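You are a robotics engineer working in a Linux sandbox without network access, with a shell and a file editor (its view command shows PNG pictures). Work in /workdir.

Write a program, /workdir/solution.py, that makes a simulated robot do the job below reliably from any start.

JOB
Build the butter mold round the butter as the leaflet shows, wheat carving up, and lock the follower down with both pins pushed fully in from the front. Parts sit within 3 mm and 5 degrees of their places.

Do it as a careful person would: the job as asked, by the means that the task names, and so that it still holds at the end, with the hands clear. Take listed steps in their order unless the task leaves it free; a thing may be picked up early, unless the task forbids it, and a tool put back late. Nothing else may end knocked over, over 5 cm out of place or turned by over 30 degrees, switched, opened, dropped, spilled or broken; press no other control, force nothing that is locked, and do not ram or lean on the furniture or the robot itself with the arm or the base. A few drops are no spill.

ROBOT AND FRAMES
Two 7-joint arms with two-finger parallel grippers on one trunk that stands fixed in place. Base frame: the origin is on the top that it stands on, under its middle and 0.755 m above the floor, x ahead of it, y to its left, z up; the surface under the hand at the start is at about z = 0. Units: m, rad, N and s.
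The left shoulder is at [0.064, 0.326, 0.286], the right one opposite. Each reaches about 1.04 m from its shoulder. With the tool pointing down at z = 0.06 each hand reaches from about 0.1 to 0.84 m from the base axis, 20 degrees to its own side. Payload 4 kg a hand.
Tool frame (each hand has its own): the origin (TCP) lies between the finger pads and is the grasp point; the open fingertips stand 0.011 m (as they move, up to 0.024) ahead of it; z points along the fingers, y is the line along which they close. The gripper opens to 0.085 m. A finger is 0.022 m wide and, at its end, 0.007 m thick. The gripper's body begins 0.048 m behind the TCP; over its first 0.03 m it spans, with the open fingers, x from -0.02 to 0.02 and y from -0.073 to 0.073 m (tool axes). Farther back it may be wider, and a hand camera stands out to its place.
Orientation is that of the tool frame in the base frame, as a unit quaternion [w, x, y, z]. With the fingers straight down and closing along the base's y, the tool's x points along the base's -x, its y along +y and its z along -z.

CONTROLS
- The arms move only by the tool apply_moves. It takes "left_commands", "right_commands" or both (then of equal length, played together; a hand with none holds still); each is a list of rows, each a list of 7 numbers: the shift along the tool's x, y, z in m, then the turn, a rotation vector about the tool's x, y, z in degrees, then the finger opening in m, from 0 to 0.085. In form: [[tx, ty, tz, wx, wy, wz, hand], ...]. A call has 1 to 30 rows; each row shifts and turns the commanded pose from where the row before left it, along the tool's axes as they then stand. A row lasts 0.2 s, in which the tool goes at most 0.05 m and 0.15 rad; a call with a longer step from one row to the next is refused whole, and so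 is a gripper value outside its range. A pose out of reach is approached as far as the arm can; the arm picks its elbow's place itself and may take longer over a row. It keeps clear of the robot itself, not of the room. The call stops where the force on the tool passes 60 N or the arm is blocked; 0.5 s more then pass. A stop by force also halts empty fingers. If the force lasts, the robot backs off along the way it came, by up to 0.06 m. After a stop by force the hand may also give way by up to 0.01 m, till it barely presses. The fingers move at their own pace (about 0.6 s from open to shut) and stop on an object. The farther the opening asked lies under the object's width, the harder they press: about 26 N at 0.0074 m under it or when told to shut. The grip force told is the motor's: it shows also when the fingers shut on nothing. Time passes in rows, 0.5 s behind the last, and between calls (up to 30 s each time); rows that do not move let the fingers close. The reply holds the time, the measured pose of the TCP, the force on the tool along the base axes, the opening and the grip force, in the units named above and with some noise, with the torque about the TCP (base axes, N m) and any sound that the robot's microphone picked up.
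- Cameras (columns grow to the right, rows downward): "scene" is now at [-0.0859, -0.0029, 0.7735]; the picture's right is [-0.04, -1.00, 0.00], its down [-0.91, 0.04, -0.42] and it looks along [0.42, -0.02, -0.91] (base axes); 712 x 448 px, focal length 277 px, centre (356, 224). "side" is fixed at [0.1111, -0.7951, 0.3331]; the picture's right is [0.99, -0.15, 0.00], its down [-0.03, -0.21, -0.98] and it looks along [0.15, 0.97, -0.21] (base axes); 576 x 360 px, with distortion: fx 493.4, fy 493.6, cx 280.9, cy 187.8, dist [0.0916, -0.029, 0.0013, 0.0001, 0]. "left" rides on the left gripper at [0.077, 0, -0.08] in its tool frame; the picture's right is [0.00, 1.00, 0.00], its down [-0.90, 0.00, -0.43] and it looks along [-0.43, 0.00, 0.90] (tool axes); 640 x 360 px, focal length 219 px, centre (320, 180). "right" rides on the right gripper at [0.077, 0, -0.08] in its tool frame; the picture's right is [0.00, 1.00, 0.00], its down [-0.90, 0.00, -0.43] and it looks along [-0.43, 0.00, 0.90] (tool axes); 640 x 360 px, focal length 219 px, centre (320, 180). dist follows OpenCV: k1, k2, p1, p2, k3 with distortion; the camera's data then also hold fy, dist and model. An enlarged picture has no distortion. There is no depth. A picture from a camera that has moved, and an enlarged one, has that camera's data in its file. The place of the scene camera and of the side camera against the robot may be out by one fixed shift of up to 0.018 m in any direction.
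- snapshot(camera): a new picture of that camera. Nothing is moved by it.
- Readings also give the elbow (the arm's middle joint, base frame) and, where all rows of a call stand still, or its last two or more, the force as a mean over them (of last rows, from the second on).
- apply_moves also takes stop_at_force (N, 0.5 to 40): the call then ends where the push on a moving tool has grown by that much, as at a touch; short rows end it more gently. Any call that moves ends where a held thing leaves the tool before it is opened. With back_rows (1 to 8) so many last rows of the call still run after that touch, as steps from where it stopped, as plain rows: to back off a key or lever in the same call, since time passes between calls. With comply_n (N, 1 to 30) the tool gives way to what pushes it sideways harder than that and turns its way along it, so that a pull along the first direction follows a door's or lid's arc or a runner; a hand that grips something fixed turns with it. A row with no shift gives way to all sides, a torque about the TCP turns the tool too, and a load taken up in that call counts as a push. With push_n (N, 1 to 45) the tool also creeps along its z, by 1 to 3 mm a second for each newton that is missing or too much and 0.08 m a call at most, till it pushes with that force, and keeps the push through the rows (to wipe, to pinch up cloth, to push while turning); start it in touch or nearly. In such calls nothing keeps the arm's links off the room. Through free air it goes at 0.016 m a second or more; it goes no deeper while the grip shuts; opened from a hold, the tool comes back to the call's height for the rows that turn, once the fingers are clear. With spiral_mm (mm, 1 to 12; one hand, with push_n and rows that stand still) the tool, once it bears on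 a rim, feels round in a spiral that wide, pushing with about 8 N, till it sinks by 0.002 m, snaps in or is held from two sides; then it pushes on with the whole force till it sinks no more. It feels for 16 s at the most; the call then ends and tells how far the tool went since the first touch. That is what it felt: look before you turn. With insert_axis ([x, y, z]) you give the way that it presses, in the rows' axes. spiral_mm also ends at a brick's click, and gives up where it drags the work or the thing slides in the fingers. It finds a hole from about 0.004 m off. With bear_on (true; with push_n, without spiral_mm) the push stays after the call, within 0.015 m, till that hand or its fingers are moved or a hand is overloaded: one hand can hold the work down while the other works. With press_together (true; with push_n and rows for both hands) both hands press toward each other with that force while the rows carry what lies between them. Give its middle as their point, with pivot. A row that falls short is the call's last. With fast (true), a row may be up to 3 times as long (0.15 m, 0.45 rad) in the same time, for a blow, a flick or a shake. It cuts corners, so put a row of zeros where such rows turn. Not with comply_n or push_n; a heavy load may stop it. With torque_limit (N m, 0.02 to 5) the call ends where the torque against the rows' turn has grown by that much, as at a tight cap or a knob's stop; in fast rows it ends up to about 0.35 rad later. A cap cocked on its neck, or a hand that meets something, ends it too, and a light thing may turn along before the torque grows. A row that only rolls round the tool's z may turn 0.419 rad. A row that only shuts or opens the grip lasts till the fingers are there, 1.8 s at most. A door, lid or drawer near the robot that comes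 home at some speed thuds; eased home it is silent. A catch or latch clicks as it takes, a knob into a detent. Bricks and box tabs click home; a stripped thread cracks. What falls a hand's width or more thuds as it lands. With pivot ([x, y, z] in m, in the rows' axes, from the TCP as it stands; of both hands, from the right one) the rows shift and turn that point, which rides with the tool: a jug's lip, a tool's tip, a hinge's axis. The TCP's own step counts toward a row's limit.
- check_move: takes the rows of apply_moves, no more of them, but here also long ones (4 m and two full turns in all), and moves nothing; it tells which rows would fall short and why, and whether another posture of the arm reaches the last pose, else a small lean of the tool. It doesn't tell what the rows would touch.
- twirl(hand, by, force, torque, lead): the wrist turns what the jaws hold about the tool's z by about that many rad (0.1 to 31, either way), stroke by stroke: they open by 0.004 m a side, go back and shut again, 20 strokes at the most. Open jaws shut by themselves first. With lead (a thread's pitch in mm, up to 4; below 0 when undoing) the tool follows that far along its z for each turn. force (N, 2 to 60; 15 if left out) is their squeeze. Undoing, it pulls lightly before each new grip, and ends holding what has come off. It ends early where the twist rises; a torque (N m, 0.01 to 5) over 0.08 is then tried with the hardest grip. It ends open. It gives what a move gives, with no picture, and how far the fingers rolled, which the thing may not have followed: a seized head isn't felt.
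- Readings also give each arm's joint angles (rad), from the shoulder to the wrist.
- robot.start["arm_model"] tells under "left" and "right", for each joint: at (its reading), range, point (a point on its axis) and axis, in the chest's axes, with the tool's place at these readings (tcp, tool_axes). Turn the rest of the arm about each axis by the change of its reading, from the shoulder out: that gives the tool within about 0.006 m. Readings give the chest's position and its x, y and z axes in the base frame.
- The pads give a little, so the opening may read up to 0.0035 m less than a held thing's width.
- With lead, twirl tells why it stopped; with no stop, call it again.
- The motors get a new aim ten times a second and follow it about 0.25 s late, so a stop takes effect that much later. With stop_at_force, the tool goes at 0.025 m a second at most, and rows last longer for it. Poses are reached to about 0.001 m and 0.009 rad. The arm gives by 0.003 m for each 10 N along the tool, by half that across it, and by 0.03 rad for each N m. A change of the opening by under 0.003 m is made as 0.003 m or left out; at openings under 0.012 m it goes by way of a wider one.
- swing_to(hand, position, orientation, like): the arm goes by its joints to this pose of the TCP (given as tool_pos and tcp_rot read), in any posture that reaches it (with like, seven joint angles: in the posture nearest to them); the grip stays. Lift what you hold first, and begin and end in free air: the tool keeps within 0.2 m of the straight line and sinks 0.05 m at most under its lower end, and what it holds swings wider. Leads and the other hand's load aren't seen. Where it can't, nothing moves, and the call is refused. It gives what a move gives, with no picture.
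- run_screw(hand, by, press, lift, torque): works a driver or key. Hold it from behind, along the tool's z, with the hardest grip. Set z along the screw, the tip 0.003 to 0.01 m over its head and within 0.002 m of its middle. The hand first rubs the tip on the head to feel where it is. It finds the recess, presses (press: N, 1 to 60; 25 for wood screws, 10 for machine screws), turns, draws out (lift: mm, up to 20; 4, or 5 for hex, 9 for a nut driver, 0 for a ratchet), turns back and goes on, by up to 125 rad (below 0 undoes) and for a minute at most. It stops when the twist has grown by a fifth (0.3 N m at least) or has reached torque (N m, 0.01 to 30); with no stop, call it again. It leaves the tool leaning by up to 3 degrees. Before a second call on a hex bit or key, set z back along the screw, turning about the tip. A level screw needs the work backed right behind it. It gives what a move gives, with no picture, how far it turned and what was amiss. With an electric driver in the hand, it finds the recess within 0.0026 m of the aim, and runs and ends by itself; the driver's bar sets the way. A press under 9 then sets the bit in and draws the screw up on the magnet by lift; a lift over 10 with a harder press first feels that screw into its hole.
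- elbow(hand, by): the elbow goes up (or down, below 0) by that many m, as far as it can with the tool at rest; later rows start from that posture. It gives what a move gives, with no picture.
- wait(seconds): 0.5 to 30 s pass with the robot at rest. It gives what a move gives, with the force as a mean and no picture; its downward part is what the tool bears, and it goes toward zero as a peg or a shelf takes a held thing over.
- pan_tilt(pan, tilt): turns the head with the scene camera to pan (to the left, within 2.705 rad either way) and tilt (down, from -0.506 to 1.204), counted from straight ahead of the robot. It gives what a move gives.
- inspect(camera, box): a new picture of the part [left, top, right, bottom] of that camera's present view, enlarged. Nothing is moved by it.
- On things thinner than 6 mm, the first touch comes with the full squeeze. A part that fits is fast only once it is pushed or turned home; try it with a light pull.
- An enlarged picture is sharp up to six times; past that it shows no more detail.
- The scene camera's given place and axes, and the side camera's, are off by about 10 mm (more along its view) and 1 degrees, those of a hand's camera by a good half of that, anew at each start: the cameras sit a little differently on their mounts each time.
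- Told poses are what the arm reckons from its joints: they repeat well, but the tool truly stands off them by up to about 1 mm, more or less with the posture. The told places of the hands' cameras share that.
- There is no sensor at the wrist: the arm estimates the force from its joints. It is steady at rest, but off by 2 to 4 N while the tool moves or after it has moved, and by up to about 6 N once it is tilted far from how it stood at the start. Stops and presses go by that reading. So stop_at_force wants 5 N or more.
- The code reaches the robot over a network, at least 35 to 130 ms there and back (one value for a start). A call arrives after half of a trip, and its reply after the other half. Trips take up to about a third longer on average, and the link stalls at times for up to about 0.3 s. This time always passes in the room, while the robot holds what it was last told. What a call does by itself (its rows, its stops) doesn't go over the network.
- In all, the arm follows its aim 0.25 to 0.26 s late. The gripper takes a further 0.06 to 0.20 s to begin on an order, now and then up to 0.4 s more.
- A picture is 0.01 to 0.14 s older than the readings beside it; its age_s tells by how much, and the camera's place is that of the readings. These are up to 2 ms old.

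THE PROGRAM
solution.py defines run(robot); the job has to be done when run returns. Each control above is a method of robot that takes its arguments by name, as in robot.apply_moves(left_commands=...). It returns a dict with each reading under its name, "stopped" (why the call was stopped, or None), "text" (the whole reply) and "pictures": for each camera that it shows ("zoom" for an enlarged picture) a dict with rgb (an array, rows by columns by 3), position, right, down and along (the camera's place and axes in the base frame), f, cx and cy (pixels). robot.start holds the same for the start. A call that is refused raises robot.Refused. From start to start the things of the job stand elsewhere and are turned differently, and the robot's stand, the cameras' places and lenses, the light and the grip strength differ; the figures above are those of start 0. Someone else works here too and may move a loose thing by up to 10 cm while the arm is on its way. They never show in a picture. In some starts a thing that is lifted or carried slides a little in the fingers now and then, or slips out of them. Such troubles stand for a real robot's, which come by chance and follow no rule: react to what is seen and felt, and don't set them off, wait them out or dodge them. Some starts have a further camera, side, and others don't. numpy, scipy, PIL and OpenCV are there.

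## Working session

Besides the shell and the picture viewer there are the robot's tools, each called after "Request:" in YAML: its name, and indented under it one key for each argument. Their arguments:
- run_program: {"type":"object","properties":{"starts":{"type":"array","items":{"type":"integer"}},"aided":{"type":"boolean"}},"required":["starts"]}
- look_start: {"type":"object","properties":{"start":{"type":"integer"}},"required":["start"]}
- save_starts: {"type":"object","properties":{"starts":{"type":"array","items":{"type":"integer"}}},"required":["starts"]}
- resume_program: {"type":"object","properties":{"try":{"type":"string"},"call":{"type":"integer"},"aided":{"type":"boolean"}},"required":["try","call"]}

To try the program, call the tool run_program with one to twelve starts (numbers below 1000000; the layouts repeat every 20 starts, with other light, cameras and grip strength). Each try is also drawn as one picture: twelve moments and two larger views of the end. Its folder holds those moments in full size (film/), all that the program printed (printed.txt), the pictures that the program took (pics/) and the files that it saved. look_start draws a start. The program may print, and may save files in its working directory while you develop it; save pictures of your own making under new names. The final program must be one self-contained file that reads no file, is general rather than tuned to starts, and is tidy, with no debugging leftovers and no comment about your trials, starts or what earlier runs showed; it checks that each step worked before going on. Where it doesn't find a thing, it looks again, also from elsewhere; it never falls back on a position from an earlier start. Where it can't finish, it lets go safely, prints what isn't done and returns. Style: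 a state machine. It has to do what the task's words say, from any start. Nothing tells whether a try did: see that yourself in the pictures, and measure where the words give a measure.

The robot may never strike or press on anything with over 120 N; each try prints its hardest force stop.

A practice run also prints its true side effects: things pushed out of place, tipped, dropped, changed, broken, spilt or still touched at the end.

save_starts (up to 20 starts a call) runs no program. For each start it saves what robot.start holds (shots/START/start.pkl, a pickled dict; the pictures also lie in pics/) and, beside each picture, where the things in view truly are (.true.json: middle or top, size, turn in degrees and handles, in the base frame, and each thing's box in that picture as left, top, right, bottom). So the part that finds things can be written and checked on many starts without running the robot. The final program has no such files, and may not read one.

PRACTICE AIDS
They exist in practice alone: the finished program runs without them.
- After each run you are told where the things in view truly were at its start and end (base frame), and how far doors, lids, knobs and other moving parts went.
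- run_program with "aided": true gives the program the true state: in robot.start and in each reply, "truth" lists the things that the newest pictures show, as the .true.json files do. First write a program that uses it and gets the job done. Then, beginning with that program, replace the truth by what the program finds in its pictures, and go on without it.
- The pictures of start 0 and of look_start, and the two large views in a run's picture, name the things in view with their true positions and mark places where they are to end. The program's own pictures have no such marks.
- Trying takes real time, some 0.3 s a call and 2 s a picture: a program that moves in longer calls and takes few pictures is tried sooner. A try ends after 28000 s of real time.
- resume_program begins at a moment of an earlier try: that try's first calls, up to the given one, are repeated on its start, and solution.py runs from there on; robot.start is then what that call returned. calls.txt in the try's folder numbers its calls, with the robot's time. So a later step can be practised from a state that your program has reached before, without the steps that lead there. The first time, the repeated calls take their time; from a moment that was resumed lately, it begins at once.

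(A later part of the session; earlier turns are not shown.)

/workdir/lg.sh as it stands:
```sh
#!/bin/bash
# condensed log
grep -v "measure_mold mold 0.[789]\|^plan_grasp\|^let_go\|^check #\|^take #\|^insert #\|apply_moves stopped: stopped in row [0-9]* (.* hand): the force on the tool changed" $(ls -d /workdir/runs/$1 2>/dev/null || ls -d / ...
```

Request:
run_program:
  starts: [610,611,608,612,600,601,602,603,604,606,609,613]
  aided: true

```text
start 610: the program ran to its end; ended at 794 s after 423 calls; force stops 0; side effects: none; picture: runs/051_start610/film.png
truly, at the start (base frame, m): carved wheat block middle [0.173, 0.215, 0.018], turned -104.0 degrees; short end wall middle [0.305, 0.215, 0.046], turned 0.0 degrees; long side wall middle [0.28, -0.285, 0.046], turned -90.0 degrees; locking pin middle [0.186, -0.24, 0.03], turned -90.0 degrees; short end wall middle [0.305, 0.15, 0.046], turned 0.0 degrees; long side wall middle [0.345, -0.285, 0.046], turned -90.0 degrees; locking pin middle [0.186, -0.315, 0.03], turned -90.0 degrees; worked butter middle [0.338, -0.005, 0.023], turned -90.0 degrees; follower middle [0.25, 0.085, 0.039], turned 0.0 degrees; dinner candle middle [0.589, 0.354, 0.238], turned 76.0 degrees; leaflet middle [0.615, 0.0, 0.133], turned -90.0 degrees; serving turntable middle [0.528, -0.52, 0.022], turned to -0.0 degrees (shut 0.0, open 360.0); dinner candle middle [0.609, 0.486, 0.238], turned 101.0 degrees; butter making board middle [0.25, -0.07, 0.017], turned -90.0 degrees; candlestick middle [0.589, 0.353, 0.07], turned -108.0 degrees; salt shaker middle [0.516, -0.629, 0.06], turned -83.0 degrees
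truly, at the end (base frame, m): carved wheat block middle [0.215, -0.07, 0.044], turned -90.0 degrees; short end wall middle [0.216, -0.013, 0.064], turned 0.0 degrees; long side wall middle [0.249, -0.07, 0.064], turned -90.0 degrees; locking pin middle [0.209, -0.038, 0.086], turned -90.0 degrees; short end wall middle [0.216, -0.127, 0.064], turned 0.0 degrees; long side wall middle [0.181, -0.07, 0.064], turned -90.0 degrees; locking pin middle [0.209, -0.101, 0.086], turned -90.0 degrees; worked butter middle [0.216, -0.069, 0.061], turned -90.0 degrees; follower middle [0.215, -0.07, 0.099], turned -90.0 degrees; dinner candle middle [0.589, 0.354, 0.238], turned 76.0 degrees; dinner candle middle [0.609, 0.486, 0.238], turned 101.0 degrees; salt shaker middle [0.516, -0.629, 0.06], turned -83.0 degrees; serving turntable middle [0.528, -0.52, 0.022], turned to -0.0 degrees (shut 0.0, open 360.0); pepper shaker middle [0.567, -0.623, 0.06], turned -83.0 degrees; candlestick middle [0.589, 0.353, 0.07], turned -108.0 degrees; candlestick middle [0.609, 0.485, 0.07], turned -83.0 degrees
truly, parts that move: serving turntable turns from 0 (shut) to 360 (open) degrees: -0 at the start, -0 to -0 on the way, -0 at the end
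The mold is built and both pins are in.
{'find_part': 9, 'approach': 10, 'carry': 9, 'dropped': 0, 'put_back': 0, 'push_pin': 2, 'hand_over': 0, 'survey': 0} 1271

start 611: the program ran to its end; ended at 807 s after 427 calls; force stops 0; side effects: none; picture: runs/051_start611/film.png
truly, at the start (base frame, m): carved wheat block middle [0.153, 0.194, 0.018], turned -70.0 degrees; short end wall middle [0.305, 0.215, 0.046], turned 0.0 degrees; long side wall middle [0.28, -0.285, 0.046], turned -90.0 degrees; locking pin middle [0.186, -0.24, 0.03], turned -90.0 degrees; short end wall middle [0.305, 0.15, 0.046], turned 0.0 degrees; long side wall middle [0.345, -0.285, 0.046], turned -90.0 degrees; locking pin middle [0.186, -0.315, 0.03], turned -90.0 degrees; worked butter middle [0.338, -0.005, 0.023], turned -90.0 degrees; follower middle [0.25, 0.085, 0.039], turned 0.0 degrees; serving turntable middle [0.589, -0.537, 0.022], turned to -0.0 degrees (shut 0.0, open 360.0); salt shaker middle [0.554, -0.641, 0.06], turned -95.0 degrees; leaflet middle [0.615, 0.0, 0.133], turned -90.0 degrees; pepper shaker middle [0.605, -0.646, 0.06], turned -95.0 degrees; dinner candle middle [0.616, 0.328, 0.238], turned 73.0 degrees; butter making board middle [0.25, -0.07, 0.017], turned -90.0 degrees; soapstone slab middle [0.215, -0.07, 0.028], turned -90.0 degrees
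truly, at the end (base frame, m): carved wheat block middle [0.215, -0.07, 0.044], turned -90.0 degrees; short end wall middle [0.216, -0.013, 0.064], turned 0.0 degrees; long side wall middle [0.249, -0.071, 0.064], turned -90.0 degrees; locking pin middle [0.209, -0.039, 0.086], turned -90.0 degrees; short end wall middle [0.216, -0.127, 0.064], turned 0.0 degrees; long side wall middle [0.181, -0.071, 0.064], turned -90.0 degrees; locking pin middle [0.209, -0.102, 0.086], turned -90.0 degrees; worked butter middle [0.216, -0.069, 0.061], turned -90.0 degrees; follower middle [0.216, -0.071, 0.099], turned 90.0 degrees; dinner candle middle [0.58, 0.472, 0.238], turned 100.0 degrees; dinner candle middle [0.616, 0.328, 0.238], turned 73.0 degrees; candlestick middle [0.58, 0.471, 0.07], turned -84.0 degrees; salt shaker middle [0.554, -0.641, 0.06], turned -95.0 degrees; serving turntable middle [0.589, -0.537, 0.022], turned to -0.0 degrees (shut 0.0, open 360.0); pepper shaker middle [0.605, -0.646, 0.06], turned -95.0 degrees
truly, parts that move: serving turntable turns from 0 (shut) to 360 (open) degrees: -0 at the start, -0 to -0 on the way, -0 at the end
the back wall slipped out of the fingers; looking for it
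The mold is built and both pins are in.
{'find_part': 10, 'approach': 10, 'carry': 10, 'dropped': 1, 'put_back': 0, 'push_pin': 2, 'hand_over': 0, 'survey': 1} 1222

start 608: the program ran to its end; ended at 724 s after 395 calls; force stops 0; side effects: none; picture: runs/051_start608/film.png
truly, at the start (base frame, m): carved wheat block middle [0.18, 0.229, 0.018], turned -37.0 degrees; short end wall middle [0.355, 0.315, 0.046], turned 0.0 degrees; long side wall middle [0.33, -0.185, 0.046], turned -90.0 degrees; locking pin middle [0.236, -0.14, 0.03], turned -90.0 degrees; short end wall middle [0.355, 0.25, 0.046], turned 0.0 degrees; long side wall middle [0.395, -0.185, 0.046], turned -90.0 degrees; locking pin middle [0.236, -0.215, 0.03], turned -90.0 degrees; worked butter middle [0.388, 0.095, 0.023], turned -90.0 degrees; follower middle [0.308, 0.203, 0.039], turned -180.0 degrees; dinner candle middle [0.687, 0.421, 0.238], turned 84.0 degrees; dinner candle middle [0.637, 0.571, 0.238], turned 77.0 degrees; soapstone slab middle [0.265, 0.03, 0.028], turned -90.0 degrees; butter making board middle [0.3, 0.03, 0.017], turned -90.0 degrees; candlestick middle [0.687, 0.42, 0.07], turned -101.0 degrees; candlestick middle [0.637, 0.569, 0.07], turned -107.0 degrees; leaflet middle [0.665, 0.1, 0.133], turned -90.0 degrees
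truly, at the end (base frame, m): carved wheat block middle [0.265, 0.03, 0.044], turned 90.0 degrees; short end wall middle [0.266, 0.086, 0.064], turned 0.0 degrees; long side wall middle [0.299, 0.029, 0.064], turned -90.0 degrees; locking pin middle [0.259, 0.059, 0.086], turned -90.0 degrees; short end wall middle [0.266, -0.028, 0.064], turned 0.0 degrees; long side wall middle [0.231, 0.029, 0.064], turned -90.0 degrees; locking pin middle [0.259, -0.002, 0.086], turned -90.0 degrees; worked butter middle [0.266, 0.03, 0.061], turned -90.0 degrees; follower middle [0.265, 0.03, 0.099], turned -90.0 degrees; dinner candle middle [0.637, 0.571, 0.238], turned 77.0 degrees; dinner candle middle [0.687, 0.421, 0.238], turned 84.0 degrees; salt shaker middle [0.623, -0.585, 0.06], turned -81.0 degrees
truly, parts that move: serving turntable turns from 0 (shut) to 360 (open) degrees: -0 at the start, -0 to -0 on the way, -0 at the end
The mold is built and both pins are in.
{'find_part': 9, 'approach': 9, 'carry': 9, 'dropped': 0, 'put_back': 0, 'push_pin': 2, 'hand_over': 0, 'survey': 0} 1093

start 612: the program ran to its end; ended at 659 s after 359 calls; force stops 0; side effects: none; picture: runs/051_start612/film.png
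truly, at the start (base frame, m): carved wheat block middle [0.174, 0.244, 0.018], turned -158.0 degrees; short end wall middle [0.355, 0.315, 0.046], turned 0.0 degrees; long side wall middle [0.33, -0.185, 0.046], turned -90.0 degrees; locking pin middle [0.236, -0.14, 0.03], turned -90.0 degrees; short end wall middle [0.355, 0.25, 0.046], turned 0.0 degrees; long side wall middle [0.395, -0.185, 0.046], turned -90.0 degrees; locking pin middle [0.236, -0.215, 0.03], turned -90.0 degrees; worked butter middle [0.388, 0.095, 0.023], turned -90.0 degrees; follower middle [0.3, 0.185, 0.039], turned 0.0 degrees; dinner candle middle [0.661, 0.455, 0.238], turned 100.0 degrees; dinner candle middle [0.703, 0.579, 0.238], turned 91.0 degrees; candlestick middle [0.661, 0.454, 0.07], turned -84.0 degrees; leaflet middle [0.665, 0.1, 0.133], turned -90.0 degrees; soapstone slab middle [0.265, 0.03, 0.028], turned -90.0 degrees; butter making board middle [0.3, 0.03, 0.017], turned -90.0 degrees; candlestick middle [0.704, 0.578, 0.07], turned -93.0 degrees
truly, at the end (base frame, m): carved wheat block middle [0.265, 0.03, 0.044], turned -90.0 degrees; short end wall middle [0.266, 0.087, 0.064], turned 0.0 degrees; long side wall middle [0.299, 0.03, 0.064], turned -90.0 degrees; locking pin middle [0.259, 0.06, 0.086], turned -90.0 degrees; short end wall middle [0.266, -0.027, 0.064], turned 0.0 degrees; long side wall middle [0.231, 0.029, 0.064], turned -90.0 degrees; locking pin middle [0.259, -0.002, 0.086], turned -89.0 degrees; worked butter middle [0.266, 0.03, 0.061], turned -90.0 degrees; follower middle [0.266, 0.03, 0.099], turned -90.0 degrees; dinner candle middle [0.661, 0.455, 0.238], turned 100.0 degrees; dinner candle middle [0.703, 0.579, 0.238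], turned 91.0 degrees; salt shaker middle [0.595, -0.628, 0.06], turned -101.0 degrees
truly, parts that move: serving turntable turns from 0 (shut) to 360 (open) degrees: -0 at the start, -0 to -0 on the way, -0 at the end
The mold is built and both pins are in.
{'find_part': 9, 'approach': 9, 'carry': 9, 'dropped': 0, 'put_back': 0, 'push_pin': 2, 'hand_over': 0, 'survey': 0} 1019

start 600: the program ran to its end; ended at 676 s after 389 calls; force stops 0; side effects: none; picture: runs/051_start600/film.png
truly, at the start (base frame, m): carved wheat block middle [0.168, 0.223, 0.017], turned 142.0 degrees; short end wall middle [0.355, 0.315, 0.046], turned 0.0 degrees; long side wall middle [0.33, -0.185, 0.046], turned -90.0 degrees; locking pin middle [0.236, -0.14, 0.03], turned -90.0 degrees; short end wall middle [0.355, 0.25, 0.046], turned 0.0 degrees; long side wall middle [0.395, -0.185, 0.046], turned -90.0 degrees; locking pin middle [0.236, -0.215, 0.03], turned -90.0 degrees; worked butter middle [0.388, 0.095, 0.023], turned -90.0 degrees; follower middle [0.3, 0.185, 0.039], turned 0.0 degrees; butter making board middle [0.3, 0.03, 0.017], turned -90.0 degrees; soapstone slab middle [0.265, 0.03, 0.028], turned -90.0 degrees; leaflet middle [0.665, 0.1, 0.133], turned -90.0 degrees; dinner candle middle [0.685, 0.421, 0.238], turned 118.0 degrees
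truly, at the end (base frame, m): carved wheat block middle [0.265, 0.03, 0.044], turned -90.0 degrees; short end wall middle [0.266, 0.087, 0.064], turned 0.0 degrees; long side wall middle [0.299, 0.03, 0.064], turned -90.0 degrees; locking pin middle [0.259, 0.061, 0.086], turned -90.0 degrees; short end wall middle [0.266, -0.027, 0.064], turned 0.0 degrees; long side wall middle [0.231, 0.03, 0.064], turned -90.0 degrees; locking pin middle [0.259, -0.001, 0.086], turned -90.0 degrees; worked butter middle [0.266, 0.03, 0.061], turned -90.0 degrees; follower middle [0.266, 0.03, 0.099], turned 90.0 degrees; dinner candle middle [0.685, 0.421, 0.238], turned 118.0 degrees; salt shaker middle [0.584, -0.627, 0.06], turned -108.0 degrees; dinner candle middle [0.695, 0.583, 0.238], turned 83.0 degrees
truly, parts that move: serving turntable turns from 0 (shut) to 360 (open) degrees: -0 at the start, -0 to -0 on the way, -0 at the end
The mold is built and both pins are in.
{'find_part': 9, 'approach': 10, 'carry': 9, 'dropped': 0, 'put_back': 0, 'push_pin': 2, 'hand_over': 0, 'survey': 0} 1050

start 601: the program ran to its end; ended at 740 s after 401 calls; force stops 0; side effects: none; picture: runs/051_start601/film.png
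truly, at the start (base frame, m): carved wheat block middle [0.188, 0.265, 0.018], turned -97.0 degrees; short end wall middle [0.305, 0.265, 0.046], turned 0.0 degrees; long side wall middle [0.28, -0.235, 0.046], turned -90.0 degrees; locking pin middle [0.186, -0.19, 0.03], turned -90.0 degrees; short end wall middle [0.305, 0.2, 0.046], turned 0.0 degrees; long side wall middle [0.345, -0.235, 0.046], turned -90.0 degrees; locking pin middle [0.186, -0.265, 0.03], turned -90.0 degrees; worked butter middle [0.338, 0.045, 0.023], turned -90.0 degrees; follower middle [0.25, 0.135, 0.039], turned 0.0 degrees; dinner candle middle [0.602, 0.371, 0.238], turned 63.0 degrees; leaflet middle [0.615, 0.05, 0.133], turned -90.0 degrees; butter making board middle [0.25, -0.02, 0.017], turned -90.0 degrees; soapstone slab middle [0.215, -0.02, 0.028], turned -90.0 degrees; candlestick middle [0.601, 0.37, 0.07], turned -122.0 degrees; dinner candle middle [0.645, 0.539, 0.238], turned 95.0 degrees
truly, at the end (base frame, m): carved wheat block middle [0.215, -0.02, 0.044], turned -90.0 degrees; short end wall middle [0.216, 0.037, 0.064], turned 0.0 degrees; long side wall middle [0.249, -0.021, 0.064], turned -90.0 degrees; locking pin middle [0.209, 0.01, 0.086], turned -90.0 degrees; short end wall middle [0.216, -0.077, 0.064], turned 0.0 degrees; long side wall middle [0.181, -0.021, 0.064], turned -90.0 degrees; locking pin middle [0.209, -0.052, 0.086], turned -90.0 degrees; worked butter middle [0.215, -0.021, 0.061], turned -90.0 degrees; follower middle [0.216, -0.02, 0.099], turned 90.0 degrees; dinner candle middle [0.602, 0.371, 0.238], turned 63.0 degrees; dinner candle middle [0.645, 0.539, 0.238], turned 95.0 degrees; candlestick middle [0.601, 0.37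, 0.07], turned -122.0 degrees; serving turntable middle [0.591, -0.567, 0.022], turned to -0.0 degrees (shut 0.0, open 360.0)
truly, parts that move: serving turntable turns from 0 (shut) to 360 (open) degrees: -0 at the start, -0 to -0 on the way, -0 at the end
The mold is built and both pins are in.
{'find_part': 9, 'approach': 10, 'carry': 9, 'dropped': 0, 'put_back': 0, 'push_pin': 2, 'hand_over': 0, 'survey': 0} 1177

start 602: the program ran to its end; ended at 686 s after 360 calls; force stops 0; side effects: none; picture: runs/051_start602/film.png
truly, at the start (base frame, m): carved wheat block middle [0.199, 0.252, 0.018], turned -86.0 degrees; short end wall middle [0.305, 0.265, 0.046], turned 0.0 degrees; long side wall middle [0.28, -0.235, 0.046], turned -90.0 degrees; locking pin middle [0.186, -0.19, 0.03], turned -90.0 degrees; short end wall middle [0.305, 0.2, 0.046], turned 0.0 degrees; long side wall middle [0.345, -0.235, 0.046], turned -90.0 degrees; locking pin middle [0.186, -0.265, 0.03], turned -90.0 degrees; worked butter middle [0.355, -0.021, 0.023], turned -96.0 degrees; follower middle [0.25, 0.135, 0.039], turned 0.0 degrees; dinner candle middle [0.628, 0.39, 0.238], turned 93.0 degrees; dinner candle middle [0.624, 0.541, 0.238], turned 85.0 degrees; candlestick middle [0.629, 0.388, 0.07], turned -91.0 degrees; leaflet middle [0.615, 0.05, 0.133], turned -90.0 degrees; serving turntable middle [0.613, -0.541, 0.022], turned to -0.0 degrees (shut 0.0, open 360.0); butter making board middle [0.25, -0.02, 0.017], turned -90.0 degrees; candlestick middle [0.624, 0.539, 0.07], turned -99.0 degrees
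truly, at the end (base frame, m): carved wheat block middle [0.215, -0.02, 0.044], turned -90.0 degrees; short end wall middle [0.216, 0.037, 0.064], turned 0.0 degrees; long side wall middle [0.249, -0.021, 0.064], turned -90.0 degrees; locking pin middle [0.209, 0.01, 0.086], turned -90.0 degrees; short end wall middle [0.216, -0.077, 0.064], turned 0.0 degrees; long side wall middle [0.181, -0.02, 0.064], turned -90.0 degrees; locking pin middle [0.209, -0.052, 0.086], turned -90.0 degrees; worked butter middle [0.215, -0.02, 0.061], turned -90.0 degrees; follower middle [0.216, -0.02, 0.099], turned 90.0 degrees; dinner candle middle [0.624, 0.541, 0.238], turned 85.0 degrees; dinner candle middle [0.628, 0.39, 0.238], turned 93.0 degrees; salt shaker middle [0.596, -0.65, 0.06], turned -86.0 degrees; serving turntable middle [0.613, -0.541, 0.022], turned to -0.0 degrees (shut 0.0, open 360.0)
truly, parts that move: serving turntable turns from 0 (shut) to 360 (open) degrees: -0 at the start, -0 to -0 on the way, -0 at the end
The mold is built and both pins are in.
{'find_part': 9, 'approach': 10, 'carry': 9, 'dropped': 0, 'put_back': 0, 'push_pin': 2, 'hand_over': 0, 'survey': 0} 1133

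start 603: the program ran to its end; ended at 625 s after 344 calls; force stops 0; side effects: none; picture: runs/051_start603/film.png
truly, at the start (base frame, m): carved wheat block middle [0.222, 0.257, 0.018], turned 60.0 degrees; short end wall middle [0.355, 0.265, 0.046], turned 0.0 degrees; long side wall middle [0.33, -0.235, 0.046], turned -90.0 degrees; locking pin middle [0.236, -0.19, 0.03], turned -90.0 degrees; short end wall middle [0.355, 0.2, 0.046], turned 0.0 degrees; long side wall middle [0.395, -0.235, 0.046], turned -90.0 degrees; locking pin middle [0.236, -0.265, 0.03], turned -90.0 degrees; worked butter middle [0.39, 0.029, 0.023], turned -105.0 degrees; follower middle [0.3, 0.135, 0.039], turned 0.0 degrees; dinner candle middle [0.683, 0.396, 0.238], turned 68.0 degrees; dinner candle middle [0.644, 0.537, 0.238], turned 95.0 degrees; candlestick middle [0.683, 0.394, 0.07], turned -116.0 degrees; leaflet middle [0.665, 0.05, 0.133], turned -90.0 degrees; soapstone slab middle [0.265, -0.02, 0.028], turned -90.0 degrees; butter making board middle [0.3, -0.02, 0.017], turned -90.0 degrees; candlestick middle [0.644, 0.536, 0.07], turned -89.0 degrees
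truly, at the end (base frame, m): carved wheat block middle [0.265, -0.02, 0.044], turned 90.0 degrees; short end wall middle [0.266, 0.037, 0.064], turned 0.0 degrees; long side wall middle [0.299, -0.019, 0.064], turned -90.0 degrees; locking pin middle [0.259, 0.011, 0.086], turned -90.0 degrees; short end wall middle [0.266, -0.077, 0.064], turned 0.0 degrees; long side wall middle [0.231, -0.02, 0.064], turned -90.0 degrees; locking pin middle [0.259, -0.051, 0.086], turned -90.0 degrees; worked butter middle [0.265, -0.02, 0.061], turned -90.0 degrees; follower middle [0.265, -0.02, 0.099], turned -90.0 degrees; dinner candle middle [0.644, 0.537, 0.238], turned 95.0 degrees; dinner candle middle [0.683, 0.396, 0.238], turned 68.0 degrees; salt shaker middle [0.577, -0.637, 0.06], turned -116.0 degrees
truly, parts that move: serving turntable turns from 0 (shut) to 360 (open) degrees: -0 at the start, -0 to -0 on the way, -0 at the end
The mold is built and both pins are in.
{'find_part': 9, 'approach': 9, 'carry': 9, 'dropped': 0, 'put_back': 0, 'push_pin': 2, 'hand_over': 0, 'survey': 0} 965

start 604: the program ran to its end; ended at 859 s after 462 calls; force stops 0; side effects: none; picture: runs/051_start604/film.png
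truly, at the start (base frame, m): carved wheat block middle [0.196, 0.317, 0.018], turned 178.0 degrees; short end wall middle [0.355, 0.315, 0.046], turned 0.0 degrees; long side wall middle [0.33, -0.185, 0.046], turned -90.0 degrees; locking pin middle [0.236, -0.14, 0.03], turned -90.0 degrees; short end wall middle [0.355, 0.25, 0.046], turned 0.0 degrees; long side wall middle [0.395, -0.185, 0.046], turned -90.0 degrees; locking pin middle [0.236, -0.215, 0.03], turned -90.0 degrees; worked butter middle [0.388, 0.095, 0.023], turned -90.0 degrees; follower middle [0.3, 0.185, 0.039], turned 0.0 degrees; dinner candle middle [0.693, 0.418, 0.238], turned 109.0 degrees; dinner candle middle [0.628, 0.573, 0.238], turned 119.0 degrees; leaflet middle [0.665, 0.1, 0.133], turned -90.0 degrees; butter making board middle [0.3, 0.03, 0.017], turned -90.0 degrees; soapstone slab middle [0.265, 0.03, 0.028], turned -90.0 degrees; candlestick middle [0.693, 0.417, 0.07], turned -75.0 degrees; candlestick middle [0.629, 0.572, 0.07], turned -65.0 degrees
truly, at the end (base frame, m): carved wheat block middle [0.266, 0.03, 0.044], turned -90.0 degrees; short end wall middle [0.266, 0.086, 0.064], turned 0.0 degrees; long side wall middle [0.3, 0.029, 0.064], turned -90.0 degrees; locking pin middle [0.259, 0.06, 0.086], turned -90.0 degrees; short end wall middle [0.266, -0.028, 0.064], turned 0.0 degrees; long side wall middle [0.232, 0.029, 0.064], turned -90.0 degrees; locking pin middle [0.259, -0.002, 0.086], turned -90.0 degrees; worked butter middle [0.267, 0.03, 0.061], turned -90.0 degrees; follower middle [0.266, 0.03, 0.099], turned -90.0 degrees; dinner candle middle [0.628, 0.573, 0.238], turned 119.0 degrees; dinner candle middle [0.693, 0.418, 0.238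], turned 109.0 degrees
truly, parts that move: serving turntable turns from 0 (shut) to 360 (open) degrees: -0 at the start, -0 to -0 on the way, -0 at the end
the front wall slipped out of the fingers; looking for it
The mold is built and both pins are in.
{'find_part': 10, 'approach': 10, 'carry': 11, 'dropped': 1, 'put_back': 0, 'push_pin': 2, 'hand_over': 1, 'survey': 1} 1308

start 606: the program ran to its end; ended at 678 s after 374 calls; force stops 0; side effects: none; picture: runs/051_start606/film.png
truly, at the start (base frame, m): carved wheat block middle [0.176, 0.225, 0.018], turned -109.0 degrees; short end wall middle [0.355, 0.315, 0.046], turned 0.0 degrees; long side wall middle [0.33, -0.185, 0.046], turned -90.0 degrees; locking pin middle [0.236, -0.14, 0.03], turned -90.0 degrees; short end wall middle [0.355, 0.25, 0.046], turned 0.0 degrees; long side wall middle [0.395, -0.185, 0.046], turned -90.0 degrees; locking pin middle [0.236, -0.215, 0.03], turned -90.0 degrees; worked butter middle [0.388, 0.095, 0.023], turned -90.0 degrees; follower middle [0.3, 0.185, 0.039], turned 0.0 degrees; butter making board middle [0.3, 0.03, 0.017], turned -90.0 degrees; soapstone slab middle [0.265, 0.03, 0.028], turned -90.0 degrees; leaflet middle [0.665, 0.1, 0.133], turned -90.0 degrees; dinner candle middle [0.685, 0.464, 0.238], turned 92.0 degrees
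truly, at the end (base frame, m): carved wheat block middle [0.265, 0.029, 0.044], turned -90.0 degrees; short end wall middle [0.266, 0.087, 0.064], turned 0.0 degrees; long side wall middle [0.299, 0.03, 0.064], turned -90.0 degrees; locking pin middle [0.259, 0.06, 0.086], turned -90.0 degrees; short end wall middle [0.266, -0.027, 0.064], turned 0.0 degrees; long side wall middle [0.231, 0.029, 0.064], turned -90.0 degrees; locking pin middle [0.259, -0.002, 0.086], turned -90.0 degrees; worked butter middle [0.266, 0.03, 0.061], turned -90.0 degrees; follower middle [0.266, 0.03, 0.099], turned 90.0 degrees; dinner candle middle [0.685, 0.464, 0.238], turned 92.0 degrees; dinner candle middle [0.705, 0.587, 0.238], turned 92.0 degrees
truly, parts that move: serving turntable turns from 0 (shut) to 360 (open) degrees: -0 at the start, -0 to -0 on the way, -0 at the end
The mold is built and both pins are in.
{'find_part': 9, 'approach': 9, 'carry': 9, 'dropped': 0, 'put_back': 0, 'push_pin': 2, 'hand_over': 0, 'survey': 0} 1110

start 609: the program ran to its end; ended at 2567 s after 1271 calls; force stops 0; side effects: mold butter broken; picture: runs/051_start609/film.png
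truly, at the start (base frame, m): carved wheat block middle [0.198, 0.259, 0.018], turned 76.0 degrees; short end wall middle [0.355, 0.265, 0.046], turned 0.0 degrees; long side wall middle [0.33, -0.235, 0.046], turned -90.0 degrees; locking pin middle [0.236, -0.19, 0.03], turned -90.0 degrees; short end wall middle [0.355, 0.2, 0.046], turned 0.0 degrees; long side wall middle [0.395, -0.235, 0.046], turned -90.0 degrees; locking pin middle [0.236, -0.265, 0.03], turned -90.0 degrees; worked butter middle [0.388, 0.045, 0.023], turned -90.0 degrees; follower middle [0.3, 0.135, 0.039], turned 0.0 degrees; soapstone slab middle [0.265, -0.02, 0.028], turned -90.0 degrees; butter making board middle [0.3, -0.02, 0.017], turned -90.0 degrees; leaflet middle [0.665, 0.05, 0.133], turned -90.0 degrees; dinner candle middle [0.683, 0.387, 0.238], turned 100.0 degrees
truly, at the end (base frame, m): carved wheat block middle [0.266, -0.01, 0.044], turned 90.0 degrees; short end wall middle [0.267, 0.046, 0.064], turned -180.0 degrees; long side wall middle [0.3, -0.011, 0.064], turned -90.0 degrees; locking pin middle [0.26, 0.02, 0.086], turned -90.0 degrees; short end wall middle [0.266, -0.068, 0.064], turned 0.0 degrees; long side wall middle [0.232, -0.011, 0.064], turned -90.0 degrees; locking pin middle [0.26, -0.041, 0.086], turned -90.0 degrees; worked butter middle [0.266, -0.012, 0.058], turned -90.0 degrees; follower middle [0.267, -0.01, 0.093], turned 90.0 degrees; dinner candle middle [0.671, 0.539, 0.238], turned 97.0 degrees; dinner candle middle [0.683, 0.387, 0.238], turned 100.0 degrees; salt shaker middle [0.572, -0.681, 0.06], turned -116.0 degrees
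truly, parts that move: serving turntable turns from 0 (shut) to 360 (open) degrees: -0 at the start, -0 to -0 on the way, -0 at the end
The mold is built and both pins are in.
{'find_part': 24, 'approach': 22, 'carry': 25, 'dropped': 0, 'put_back': 9, 'push_pin': 2, 'hand_over': 3, 'survey': 13} 3523

start 613: the program ran to its end; ended at 695 s after 380 calls; force stops 0; side effects: none; picture: runs/051_start613/film.png
truly, at the start (base frame, m): carved wheat block middle [0.205, 0.154, 0.018], turned 159.0 degrees; short end wall middle [0.355, 0.165, 0.046], turned 0.0 degrees; long side wall middle [0.33, -0.335, 0.046], turned -90.0 degrees; locking pin middle [0.236, -0.29, 0.03], turned -90.0 degrees; short end wall middle [0.355, 0.1, 0.046], turned 0.0 degrees; long side wall middle [0.395, -0.335, 0.046], turned -90.0 degrees; locking pin middle [0.236, -0.365, 0.03], turned -90.0 degrees; worked butter middle [0.387, -0.119, 0.023], turned 75.0 degrees; follower middle [0.3, 0.035, 0.039], turned 0.0 degrees; dinner candle middle [0.655, 0.255, 0.238], turned 105.0 degrees; leaflet middle [0.665, -0.05, 0.133], turned -90.0 degrees; serving turntable middle [0.615, -0.673, 0.022], turned to -0.0 degrees (shut 0.0, open 360.0); soapstone slab middle [0.265, -0.12, 0.028], turned -90.0 degrees; butter making board middle [0.3, -0.12, 0.017], turned -90.0 degrees; candlestick middle [0.656, 0.254, 0.07], turned -79.0 degrees; dinner candle middle [0.651, 0.431, 0.238], turned 104.0 degrees
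truly, at the end (base frame, m): carved wheat block middle [0.265, -0.12, 0.044], turned 90.0 degrees; short end wall middle [0.266, -0.063, 0.064], turned 0.0 degrees; long side wall middle [0.299, -0.12, 0.064], turned -90.0 degrees; locking pin middle [0.258, -0.09, 0.086], turned -90.0 degrees; short end wall middle [0.266, -0.177, 0.064], turned 0.0 degrees; long side wall middle [0.231, -0.121, 0.064], turned -90.0 degrees; locking pin middle [0.259, -0.152, 0.086], turned -90.0 degrees; worked butter middle [0.265, -0.121, 0.061], turned 90.0 degrees; follower middle [0.266, -0.12, 0.099], turned -90.0 degrees; dinner candle middle [0.651, 0.431, 0.238], turned 104.0 degrees; dinner candle middle [0.655, 0.255, 0.238], turned 105.0 degrees
truly, parts that move: serving turntable turns from 0 (shut) to 360 (open) degrees: -0 at the start, -0 to -0 on the way, -0 at the end
The mold is built and both pins are in.
{'find_part': 9, 'approach': 10, 'carry': 9, 'dropped': 0, 'put_back': 0, 'push_pin': 2, 'hand_over': 0, 'survey': 0} 1111
```

```bash
cd /workdir; ./lg.sh 051_start609 170 | grep -v "back_to_disp\|still_there\|search pin" | head -150
```

```text
prepare #0 t=0.0 real=0 
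find_slab #6 t=19.3 real=20 
 search slab 0.06 [(0.56, 269, -22, 40)]
 search slab 0.06 [(0.55, 268, -17, 46), (0.51, 269, -29, 44)]
 search slab 0.06 [(0.64, 265, -23, 33), (0.53, 265, -30, 38)]
 search slab 0.06 []
 search slab 0.06 [(0.58, 267, -15, 37), (0.56, 265, -21, 41)]
 search slab 0.06 []
 search slab 0.06 [(0.63, 269, -24, 38), (0.62, 269, -14, 44)]
 search slab 0.06 [(0.63, 269, -22, 38), (0.52, 268, -62, 44)]
 move right False off [-1.9 -0.8 -0.] 0.2 [-1.3, -0.7, 0.5] [-0.761, 0.22, 0.141, 1.682, -0.339, 1.716, -0.562]
find_part #36 t=118.5 real=245 the wheat block 
 search wheat block 0.22 [(0.73, 198, 259, 12), (0.56, 200, 265, 12), (0.54, 418, -236, 12), (0.52, 345, -197, 12)]
 search end wall 0.22 [(0.81, 355, 200, 12), (0.75, 355, 265, 12), (0.42, 296, 96, 18)]
 search butter 0.22 [(0.9, 390, 44, 12), (0.68, 400, 46, 12), (0.67, 390, 35, 12), (0.59, 390, 53, 12)]
 search side wall 0.22 [(0.77, 398, -236, 12), (0.77, 333, -236, 12)]
 search follower 0.22 [(0.82, 301, 135, 12), (0.52, 301, 124, 12)]
approach #38 t=118.5 real=280 ('right', 0, 0, 0, 1) 
 [1] approach wheat block 0.74 [199.3 258.9 11.7] [76.6 0. 0.] err [1.3 -0.1 -0.3] ( 76.0 tilt 0)
 search wheat block 0.03 [(0.73, 199, 259, 12), (0.62, 204, 277, 12), (0.45, 197, 255, 0), (0.43, 202, 276, 0)]
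 move right True off [0.2 0.3 1.4] 0.2 [-3.4, -1.8, 0.6] 
 [2] approach wheat block 0.80 [0.76, 0.75] [199.4 259.1 12.2] [76.6 0. 0.] err [1.4 0.1 0.2] ( 76.0 tilt 0)
 move right True off [0.2 -0.3 1.4] 0.2 [-1.4, -1.1, -1.8] 
 [3] take wheat block 0.87 [199.3 259. 12.4] [76.6 0. -0.1] err [1.3 -0. 0.4] ( 76.0 tilt 0)
carry #46 t=153.2 real=300 (0.054, 29.7)
 [4] measure_mold slab 0.98 [266.4 -20. 38.6] [0.1 -0. 0.] err [1.4 0. 0.6] ( -90.0 tilt 0)
 [5] measure_hold wheat block 0.91 [0.95, 0.87] [267.1 -20.5 83.5] [-90.1 -0.1 -0.1] err [1.1 -0.5 0.5] ( 90.0 tilt 0)
 [6] measure_mold slab 0.94 [266.1 -20.1 38.6] [0.1 -0. 0.1] err [1.1 -0.1 0.6] ( -90.0 tilt 0)
 [7] measure_hold wheat block 0.94 [0.96, 0.91] [266.4 -20. 55.] [-90.2 0.1 0.1] err [1.4 -0. 0.] ( 90.0 tilt 0)
 move right False off [-0.1 -0.4 2.9] 0.2 [-2.3, -0.7, 0.8] 
 [8] measure_mold slab 0.94 [266.2 -19.8 38.5] [0.1 -0. 0.1] err [1.3 0.2 0.5] ( -90.0 tilt 0)
 [9] check wheat block 0.92 [0.85, 0.98] [266.4 -20.1 38.6] [-89.7 0.1 0.3] err [1.4 -0.1 0.6] ( 90.0 tilt 0)
find_part #62 t=170.0 real=330 the right end wall 
approach #67 t=180.3 real=341 ('left', 0, 0, 0, 1) 
 [10] approach end wall 0.89 [355.4 199.5 10.4] [-0.1 0. 0.] err [0.4 -0.5 -1.6] ( 0.0 tilt 0)
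 search end wall 0.03 [(0.87, 356, 199, 12)]
 move left True off [-0.2 -0.1 1.] 0.3 [-2.9, 1.3, -1.5] 
 [11] approach end wall 0.86 [0.85, 0.89] [355.6 199. 12.1] [-0.2 0. 0.] err [0.6 -1. 0.1] ( 0.0 tilt 0)
 move left True off [0.1 0.7 0.3] 0.2 [-2.3, -1.6, 0.8] 
 [12] take end wall 0.85 [355.4 199. 11.6] [-0.1 -0.2 -0.] err [0.3 -1. -0.4] ( 0.0 tilt 0)
carry #75 t=195.8 real=361 (0.0122, 29.9)
 [14] measure_hold end wall 0.76 [0.75, 0.62] [265.8 -77.5 79.5] [-179.7 -0.2 -0.1] err [0.9 -0.6 0.5] ( 0.0 tilt 0)
 [15] measure_hold end wall 0.76 [0.75, 0.62] [265.8 -77.5 79.5] [-179.7 -0.2 -0.1] err [0.9 -0.6 0.5] ( 0.0 tilt 0)
 [17] measure_hold end wall 0.80 [0.73, 0.71] [265. -77. 47.7] [179.8 -0.4 -0.1] err [0.2 -0.1 0.7] ( 0.0 tilt 0)
 move left False off [0.6 -0. 4.] 0.3 [-2.1, -1.6, -0.3] 
 [19] check end wall 0.70 [0.64, 0.76] [265.4 -77.7 30.2] [-180. -0. -0.3] err [0.4 -0.9 0.2] ( 0.0 tilt 0)
find_part #91 t=212.9 real=390 the left end wall 
approach #96 t=221.6 real=400 ('left', 0, 0, 0, 1) 
 [20] approach end wall 0.89 [355.3 264.4 10.4] [-0.1 0. 0.] err [0.3 -0.6 -1.6] ( 0.0 tilt 0)
 search end wall 0.03 [(0.5, 357, 261, 12)]
 move left True off [0.5 -0. -0.5] 0.2 [-0.9, -1.2, -0.1] 
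 [21] approach end wall 0.85 [0.84, 0.88] [355.6 263.9 12.] [-0.2 0. 0.] err [0.6 -1.1 -0.] ( 0.0 tilt 0)
 move left True off [0.3 0.2 -0.8] 0.2 [-0.1, 0.2, 0.1] 
 [22] take end wall 0.85 [355.1 264. 11.5] [-0.1 0. -0.] err [0.2 -1. -0.5] ( 0.0 tilt 0)
carry #104 t=236.8 real=417 (0.0122, 29.7)
 [24] measure_hold end wall 0.72 [0.76, 0.66] [265.1 35.5 79.] [179.6 0.2 -0.] err [1. -0.5 1.] ( 0.0 tilt 0)
 [25] measure_hold end wall 0.72 [0.76, 0.66] [265.1 35.5 79.] [179.6 0.2 -0.] err [1. -0.5 1.] ( 0.0 tilt 0)
 [27] measure_hold end wall 0.69 [0.8, 0.54] [265.2 35.9 47.5] [179.7 0.1 0.1] err [0.1 -1. 0.5] ( 0.0 tilt 0)
 [28] measure_hold end wall 0.69 [0.8, 0.54] [265.2 35.9 47.5] [179.7 0.1 0.1] err [0.1 -1. 0.5] ( 0.0 tilt 0)
 [29] measure_hold end wall 0.69 [0.8, 0.54] [265.2 35.9 47.5] [179.7 0.1 0.1] err [0.1 -1. 0.5] ( 0.0 tilt 0)
 move left False off [-0.2 0.5 2.7] 0.3 [-1.0, 0.9, 0.3] 
 [31] check end wall 0.75 [0.9, 0.58] [265.4 36.6 29.8] [179.6 0. -0.2] err [0.4 -0.5 -0.2] ( 0.0 tilt 0)
find_part #120 t=256.1 real=450 the butter 
approach #125 t=265.9 real=463 ('left', 10, 0, 0, 0) 
 [32] approach butter 0.92 [388.9 44.2 10.6] [89.8 0. 0.] err [0.9 -0.8 -1.4] ( -90.0 tilt 0)
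 search butter 0.03 [(0.82, 388, 44, 12), (0.67, 388, 34, 12), (0.54, 377, 44, 12), (0.42, 382, 45, 0)]
 move left True off [-0.8 0.1 -0.8] 0.2 [-1.7, -0.4, -0.1] 
 [33] approach butter 0.91 [0.86, 0.97] [388.6 44.2 11.7] [89.9 0. 0.] err [0.6 -0.8 -0.3] ( -90.0 tilt 0)
 move left True off [-0.3 0.2 -0.7] 0.2 [-0.6, 0.2, 0.1] 
 [34] take butter 0.97 [388.5 44.3 11.8] [89.8 -0.1 -0.] err [0.5 -0.8 -0.2] ( -90.0 tilt 0)
 pinch 54.1>54.3:0.0 50.7>51.3:0.5 53.3>54.3:0.0 49.9>50.5:0.3 52.8>53.6:0.1 49.4>49.8:0.5 52.5>52.8:0.1 49.1>50.2:0.7 52.4>52.8:0.1 49.0>49.0:1.4 49.0>49.0:1.0 49.0>49.0
carry #154 t=306.0 real=509 (0.049, 2.1)
 [36] measure_hold butter 0.96 [0.95, 0.98] [266.2 -21.3 136.1] [89.8 -2.2 0.2] err [0.3 -0.7 0.1] ( -90.0 tilt 3)
 [38] measure_hold butter 0.96 [0.99, 0.93] [265.7 -20.8 105.4] [89.7 -1. -0.] err [0.7 -0. 0.4] ( -90.0 tilt 2)
 move left True off [0.2 -0.1 0.4] 0.1 [-1.3, -1.4, -1.6] 
 [40] check butter 0.97 [0.97, 0.97] [266. -22. 50.8] [89.9 0.9 -0.1] err [0.9 -0.8 0.8] ( -90.0 tilt 0)
find_part #170 t=324.8 real=532 the back wall 
approach #175 t=335.1 real=542 ('right', 0, 0, 0, 1) 
 [41] approach side wall 0.89 [331.2 -235.5 12.6] [90.1 0. 0.] err [1.2 -0.5 0.6] ( -90.0 tilt 0)
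 search side wall 0.03 [(0.89, 331, -236, 12), (0.57, 328, -235, 0)]
 move right True off [0. -0.1 0.3] 0.5 [-0.4, -0.6, -0.8] 
 [42] approach side wall 0.90 [0.94, 0.95] [331.2 -235.5 12.8] [90.1 0. 0.] err [1.2 -0.5 0.8] ( -90.0 tilt 0)
 move right True off [0.1 0.2 0.2] 0.4 [-0.8, -1.3, 0.9] 
 [43] take side wall 0.99 [331. -234.9 13.1] [90.1 -0.2 -0.] err [1. -0.1 1.1] ( -90.0 tilt 0)
carry #183 t=354.1 real=561 (0.0122, 29.5)
 [45] measure_hold side wall 0.88 [0.66, 0.91] [299.9 -23.1 135.8] [-90.3 0.2 -0.2] err [1. -1.2 -0.2] ( -90.0 tilt 0)
 [47] measure_hold side wall 0.88 [0.65, 0.91] [300.6 -20.6 106.1] [-89.8 0.2 0.3] err [1.4 -1.7 0.1] ( -90.0 tilt 0)
 move right False off [-0. -0.1 36.2] 0.2 [0.7, 0.5, 1.6] 
 move right False off [0.5 0.6 1.9] 0.3 [-0.9, -0.5, 5.7] 
 move right False off [0.4 0.3 36.1] 0.4 [-1.5, -0.8, 0.3] 
 move right True off [-0.3 -0.2 1.3] 0.6 [-0.1, -2.4, 4.8] 
 move right False off [-0.3 -1.3 33.8] 0.2 [-1.1, -2.1, -0.5] 
 move right False off [0.2 -0.8 1.9] 0.1 [0.0, -8.0, 5.2] 
 move right False off [0.3 -0.9 33.7] 0.1 [-0.3, -5.4, 1.0] 
 [49] measure_hold side wall 0.93 [0.95, 0.92] [300.4 -13.7 108.3] [-89.8 2.4 0.2] err [1.3 -0.1 1.3] ( -90.0 tilt 3)
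 [50] measure_hold side wall 0.93 [0.95, 0.92] [300.4 -13.8 108.3] [-89.8 2.4 0.2] err [1.3 -0.2 1.3] ( -90.0 tilt 3)
 move right False off [-0.1 1.6 35.8] 0.2 [-2.5, -0.1, 0.5] 
 move right True off [0.2 0.2 0.9] 0.2 [-3.0, 0.7, 0.8] 
 move right False off [-0.3 -1.1 7.5] 0.3 [-1.7, -1.4, -1.2] 
 move right True off [-0.3 -0.6 1.5] 0.3 [-3.2, -4.0, 4.0] 
 move right False off [-0.4 -0.7 6.4] 0.2 [-1.6, -2.9, 1.3] 
 move right True off [0. -0.4 1.6] 0.5 [-2.7, -8.6, 6.2] 
 move right False off [0. -0.2 6.3] 0.6 [-1.9, -5.8, 3.1] 
 [52] measure_hold side wall 0.93 [0.94, 0.92] [301. -15.4 107.3] [-89.7 2.7 0.3] err [0.9 -0.1 1.2] ( -90.0 tilt 3)
 move right False off [0.8 0.6 22.9] 0.3 [-1.0, 1.0, -0.8] 
 move right True off [-0.2 0.6 0.8] 0.5 [0.0, 1.4, 2.7] 
 move right False off [-0.5 1.5 19.8] 0.5 [1.2, 2.9, -0.9] 
 move right False off [0.3 1.2 1.6] 0.2 [-0.2, 6.5, 5.4] 
 move right False off [0.1 1.1 19.6] 0.4 [-0.4, 6.5, 2.2] 
 move right True off [0.2 1. 1.7] 0.3 [0.1, 6.0, 4.0] 
 move right False off [-0. 1.2 19.4] 0.2 [-0.9, 1.0, 1.6] 
 [53] measure_mold mold 0.56 [266.6 -19.3 38.2] [0.2 -0. 0.1] err [1.6 0.8 0.2] ( -90.0 tilt 0)
 search mold 0.12 []
 [54] measure_hold side wall 0.96 [301.2 -20.4 106.7] [-89.6 -2. 0.4] err [0.9 0.8 0.7] ( -90.0 tilt 3)
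 move right False off [0.4 0.5 43.2] 0.4 [-0.4, -2.6, 1.6] 
 move right True off [0.3 -0.5 1.] 0.6 [-1.6, -1.2, 1.8] 
 move right False off [0.3 -0.2 41.6] 0.4 [-0.2, -0.5, -0.5] 
 move right True off [0.2 -0.4 1.1] 0.4 [0.9, -1.9, 4.4] 
 move right False off [0.4 -0.9 38.7] 0.3 [-1.5, 0.4, -0.1] 
 move right True off [-1.3 0.9 0.4] 0.3 [-1.1, 0.3, 0.3] 
 move right False off [-0.7 1. 35.4] 0.5 [0.1, -1.2, 1.3] 
 [55] measure_mold mold 0.49 [266.5 -19.4 38.3] [0.2 -0. 0.1] err [1.5 -0.4 0.3] ( -90.0 tilt 0)
 search mold 0.12 []
 [56] measure_hold side wall 0.83 [300.9 -17.1 112.] [-89.9 2.8 0.2] err [0.8 -0.8 6.] ( -90.0 tilt 8)
 [57] measure_hold side wall 0.86 [300.9 -23.8 110.3] [-89.7 0.3 0.2] err [0.8 -6. 4.3] ( -90.0 tilt 8)
 [58] measure_mold mold 0.52 [266.8 -19.3 38.3] [0.2 -0. 0.1] err [1.8 -0.3 0.3] ( -90.0 tilt 0)
 search mold 0.12 []
 [59] measure_hold side wall 0.88 [300.3 -18.9 108.6] [-90.2 -0.2 -0.] err [1.4 -5.8 5.6] ( -91.0 tilt 8)
 [60] measure_hold side wall 0.90 [300.4 -18.9 110.9] [-90.2 -0.2 -0.1] err [1.4 -5.7 7.9] ( -91.0 tilt 8)
 move right False off [0.2 -0.2 44.5] 0.3 [-1.4, -0.7, 2.7] 
 move right True off [-0.2 -0. 1.7] 0.4 [-1.4, -1.7, 5.6] 
 move right False off [-0.2 -0.7 43.9] 0.4 [-1.7, 0.2, 3.2] 
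 move right False off [0.1 1.3 2.1] 0.4 [-2.7, -0.5, 3.1] 
 move right False off [-0.1 1.3 44.1] 0.3 [-1.0, 0.0, -0.6] 
 move right True off [0.3 0.2 1.7] 0.3 [-0.4, -2.9, 6.0] 
 move right False off [0.2 -0.3 43.7] 0.4 [0.2, -3.1, 0.6] 
put_back #243 t=517.9 real=855 
 move right False off [0.3 0.6 12.3] 0.4 [-0.5, 0.4, -1.1] 
survey #246 t=524.2 real=863 
 move right False off [0.3 -2. -1.5] 0.4 [-1.0, -1.0, 0.3] [-0.682, 0.234, 0.239, 1.677, -0.354, 1.728, -0.538]
 search side wall 0.12 [(0.84, 333, -226, 12)]
 search side wall 0.12 [(0.81, 332, -227, 12), (0.46, 329, -240, 0)]
 free_fit took 15
 [61] survey side wall 0.84 [0.86, 0.85, 0.87, 0.86] [332.8 -226.3 12.8] [90.1 -0.1 -0.2] err [1.6 -0.3 0.8] ( -90.0 tilt 0)
find_part #264 t=554.7 real=906 the back wall 
 move right False off [-2.1 0. -0.5] 0.3 [-0.7, 0.3, 0.7] [0.833, 0.356, -0.197, 1.963, 0.091, 0.834, -2.578]
 [63] measure_mold mold 0.46 [266.6 -18.8 38.] [0.2 -0. 0.1] err [1.6 0.2 0.] ( -90.0 tilt 0)
 search mold 0.12 []
 [64] check end wall 0.15 [0.09, 0.23] [268.4 -75.3 35.1] [-179.7 0.7 -2.5] err [-0. 31.3 25.] ( 1.0 tilt 90)
 [65] measure_mold mold 0.49 [266.5 -18.9 38.1] [0.3 -0.1 0.1] err [1.5 0.2 0.1] ( -90.0 tilt 0)
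```

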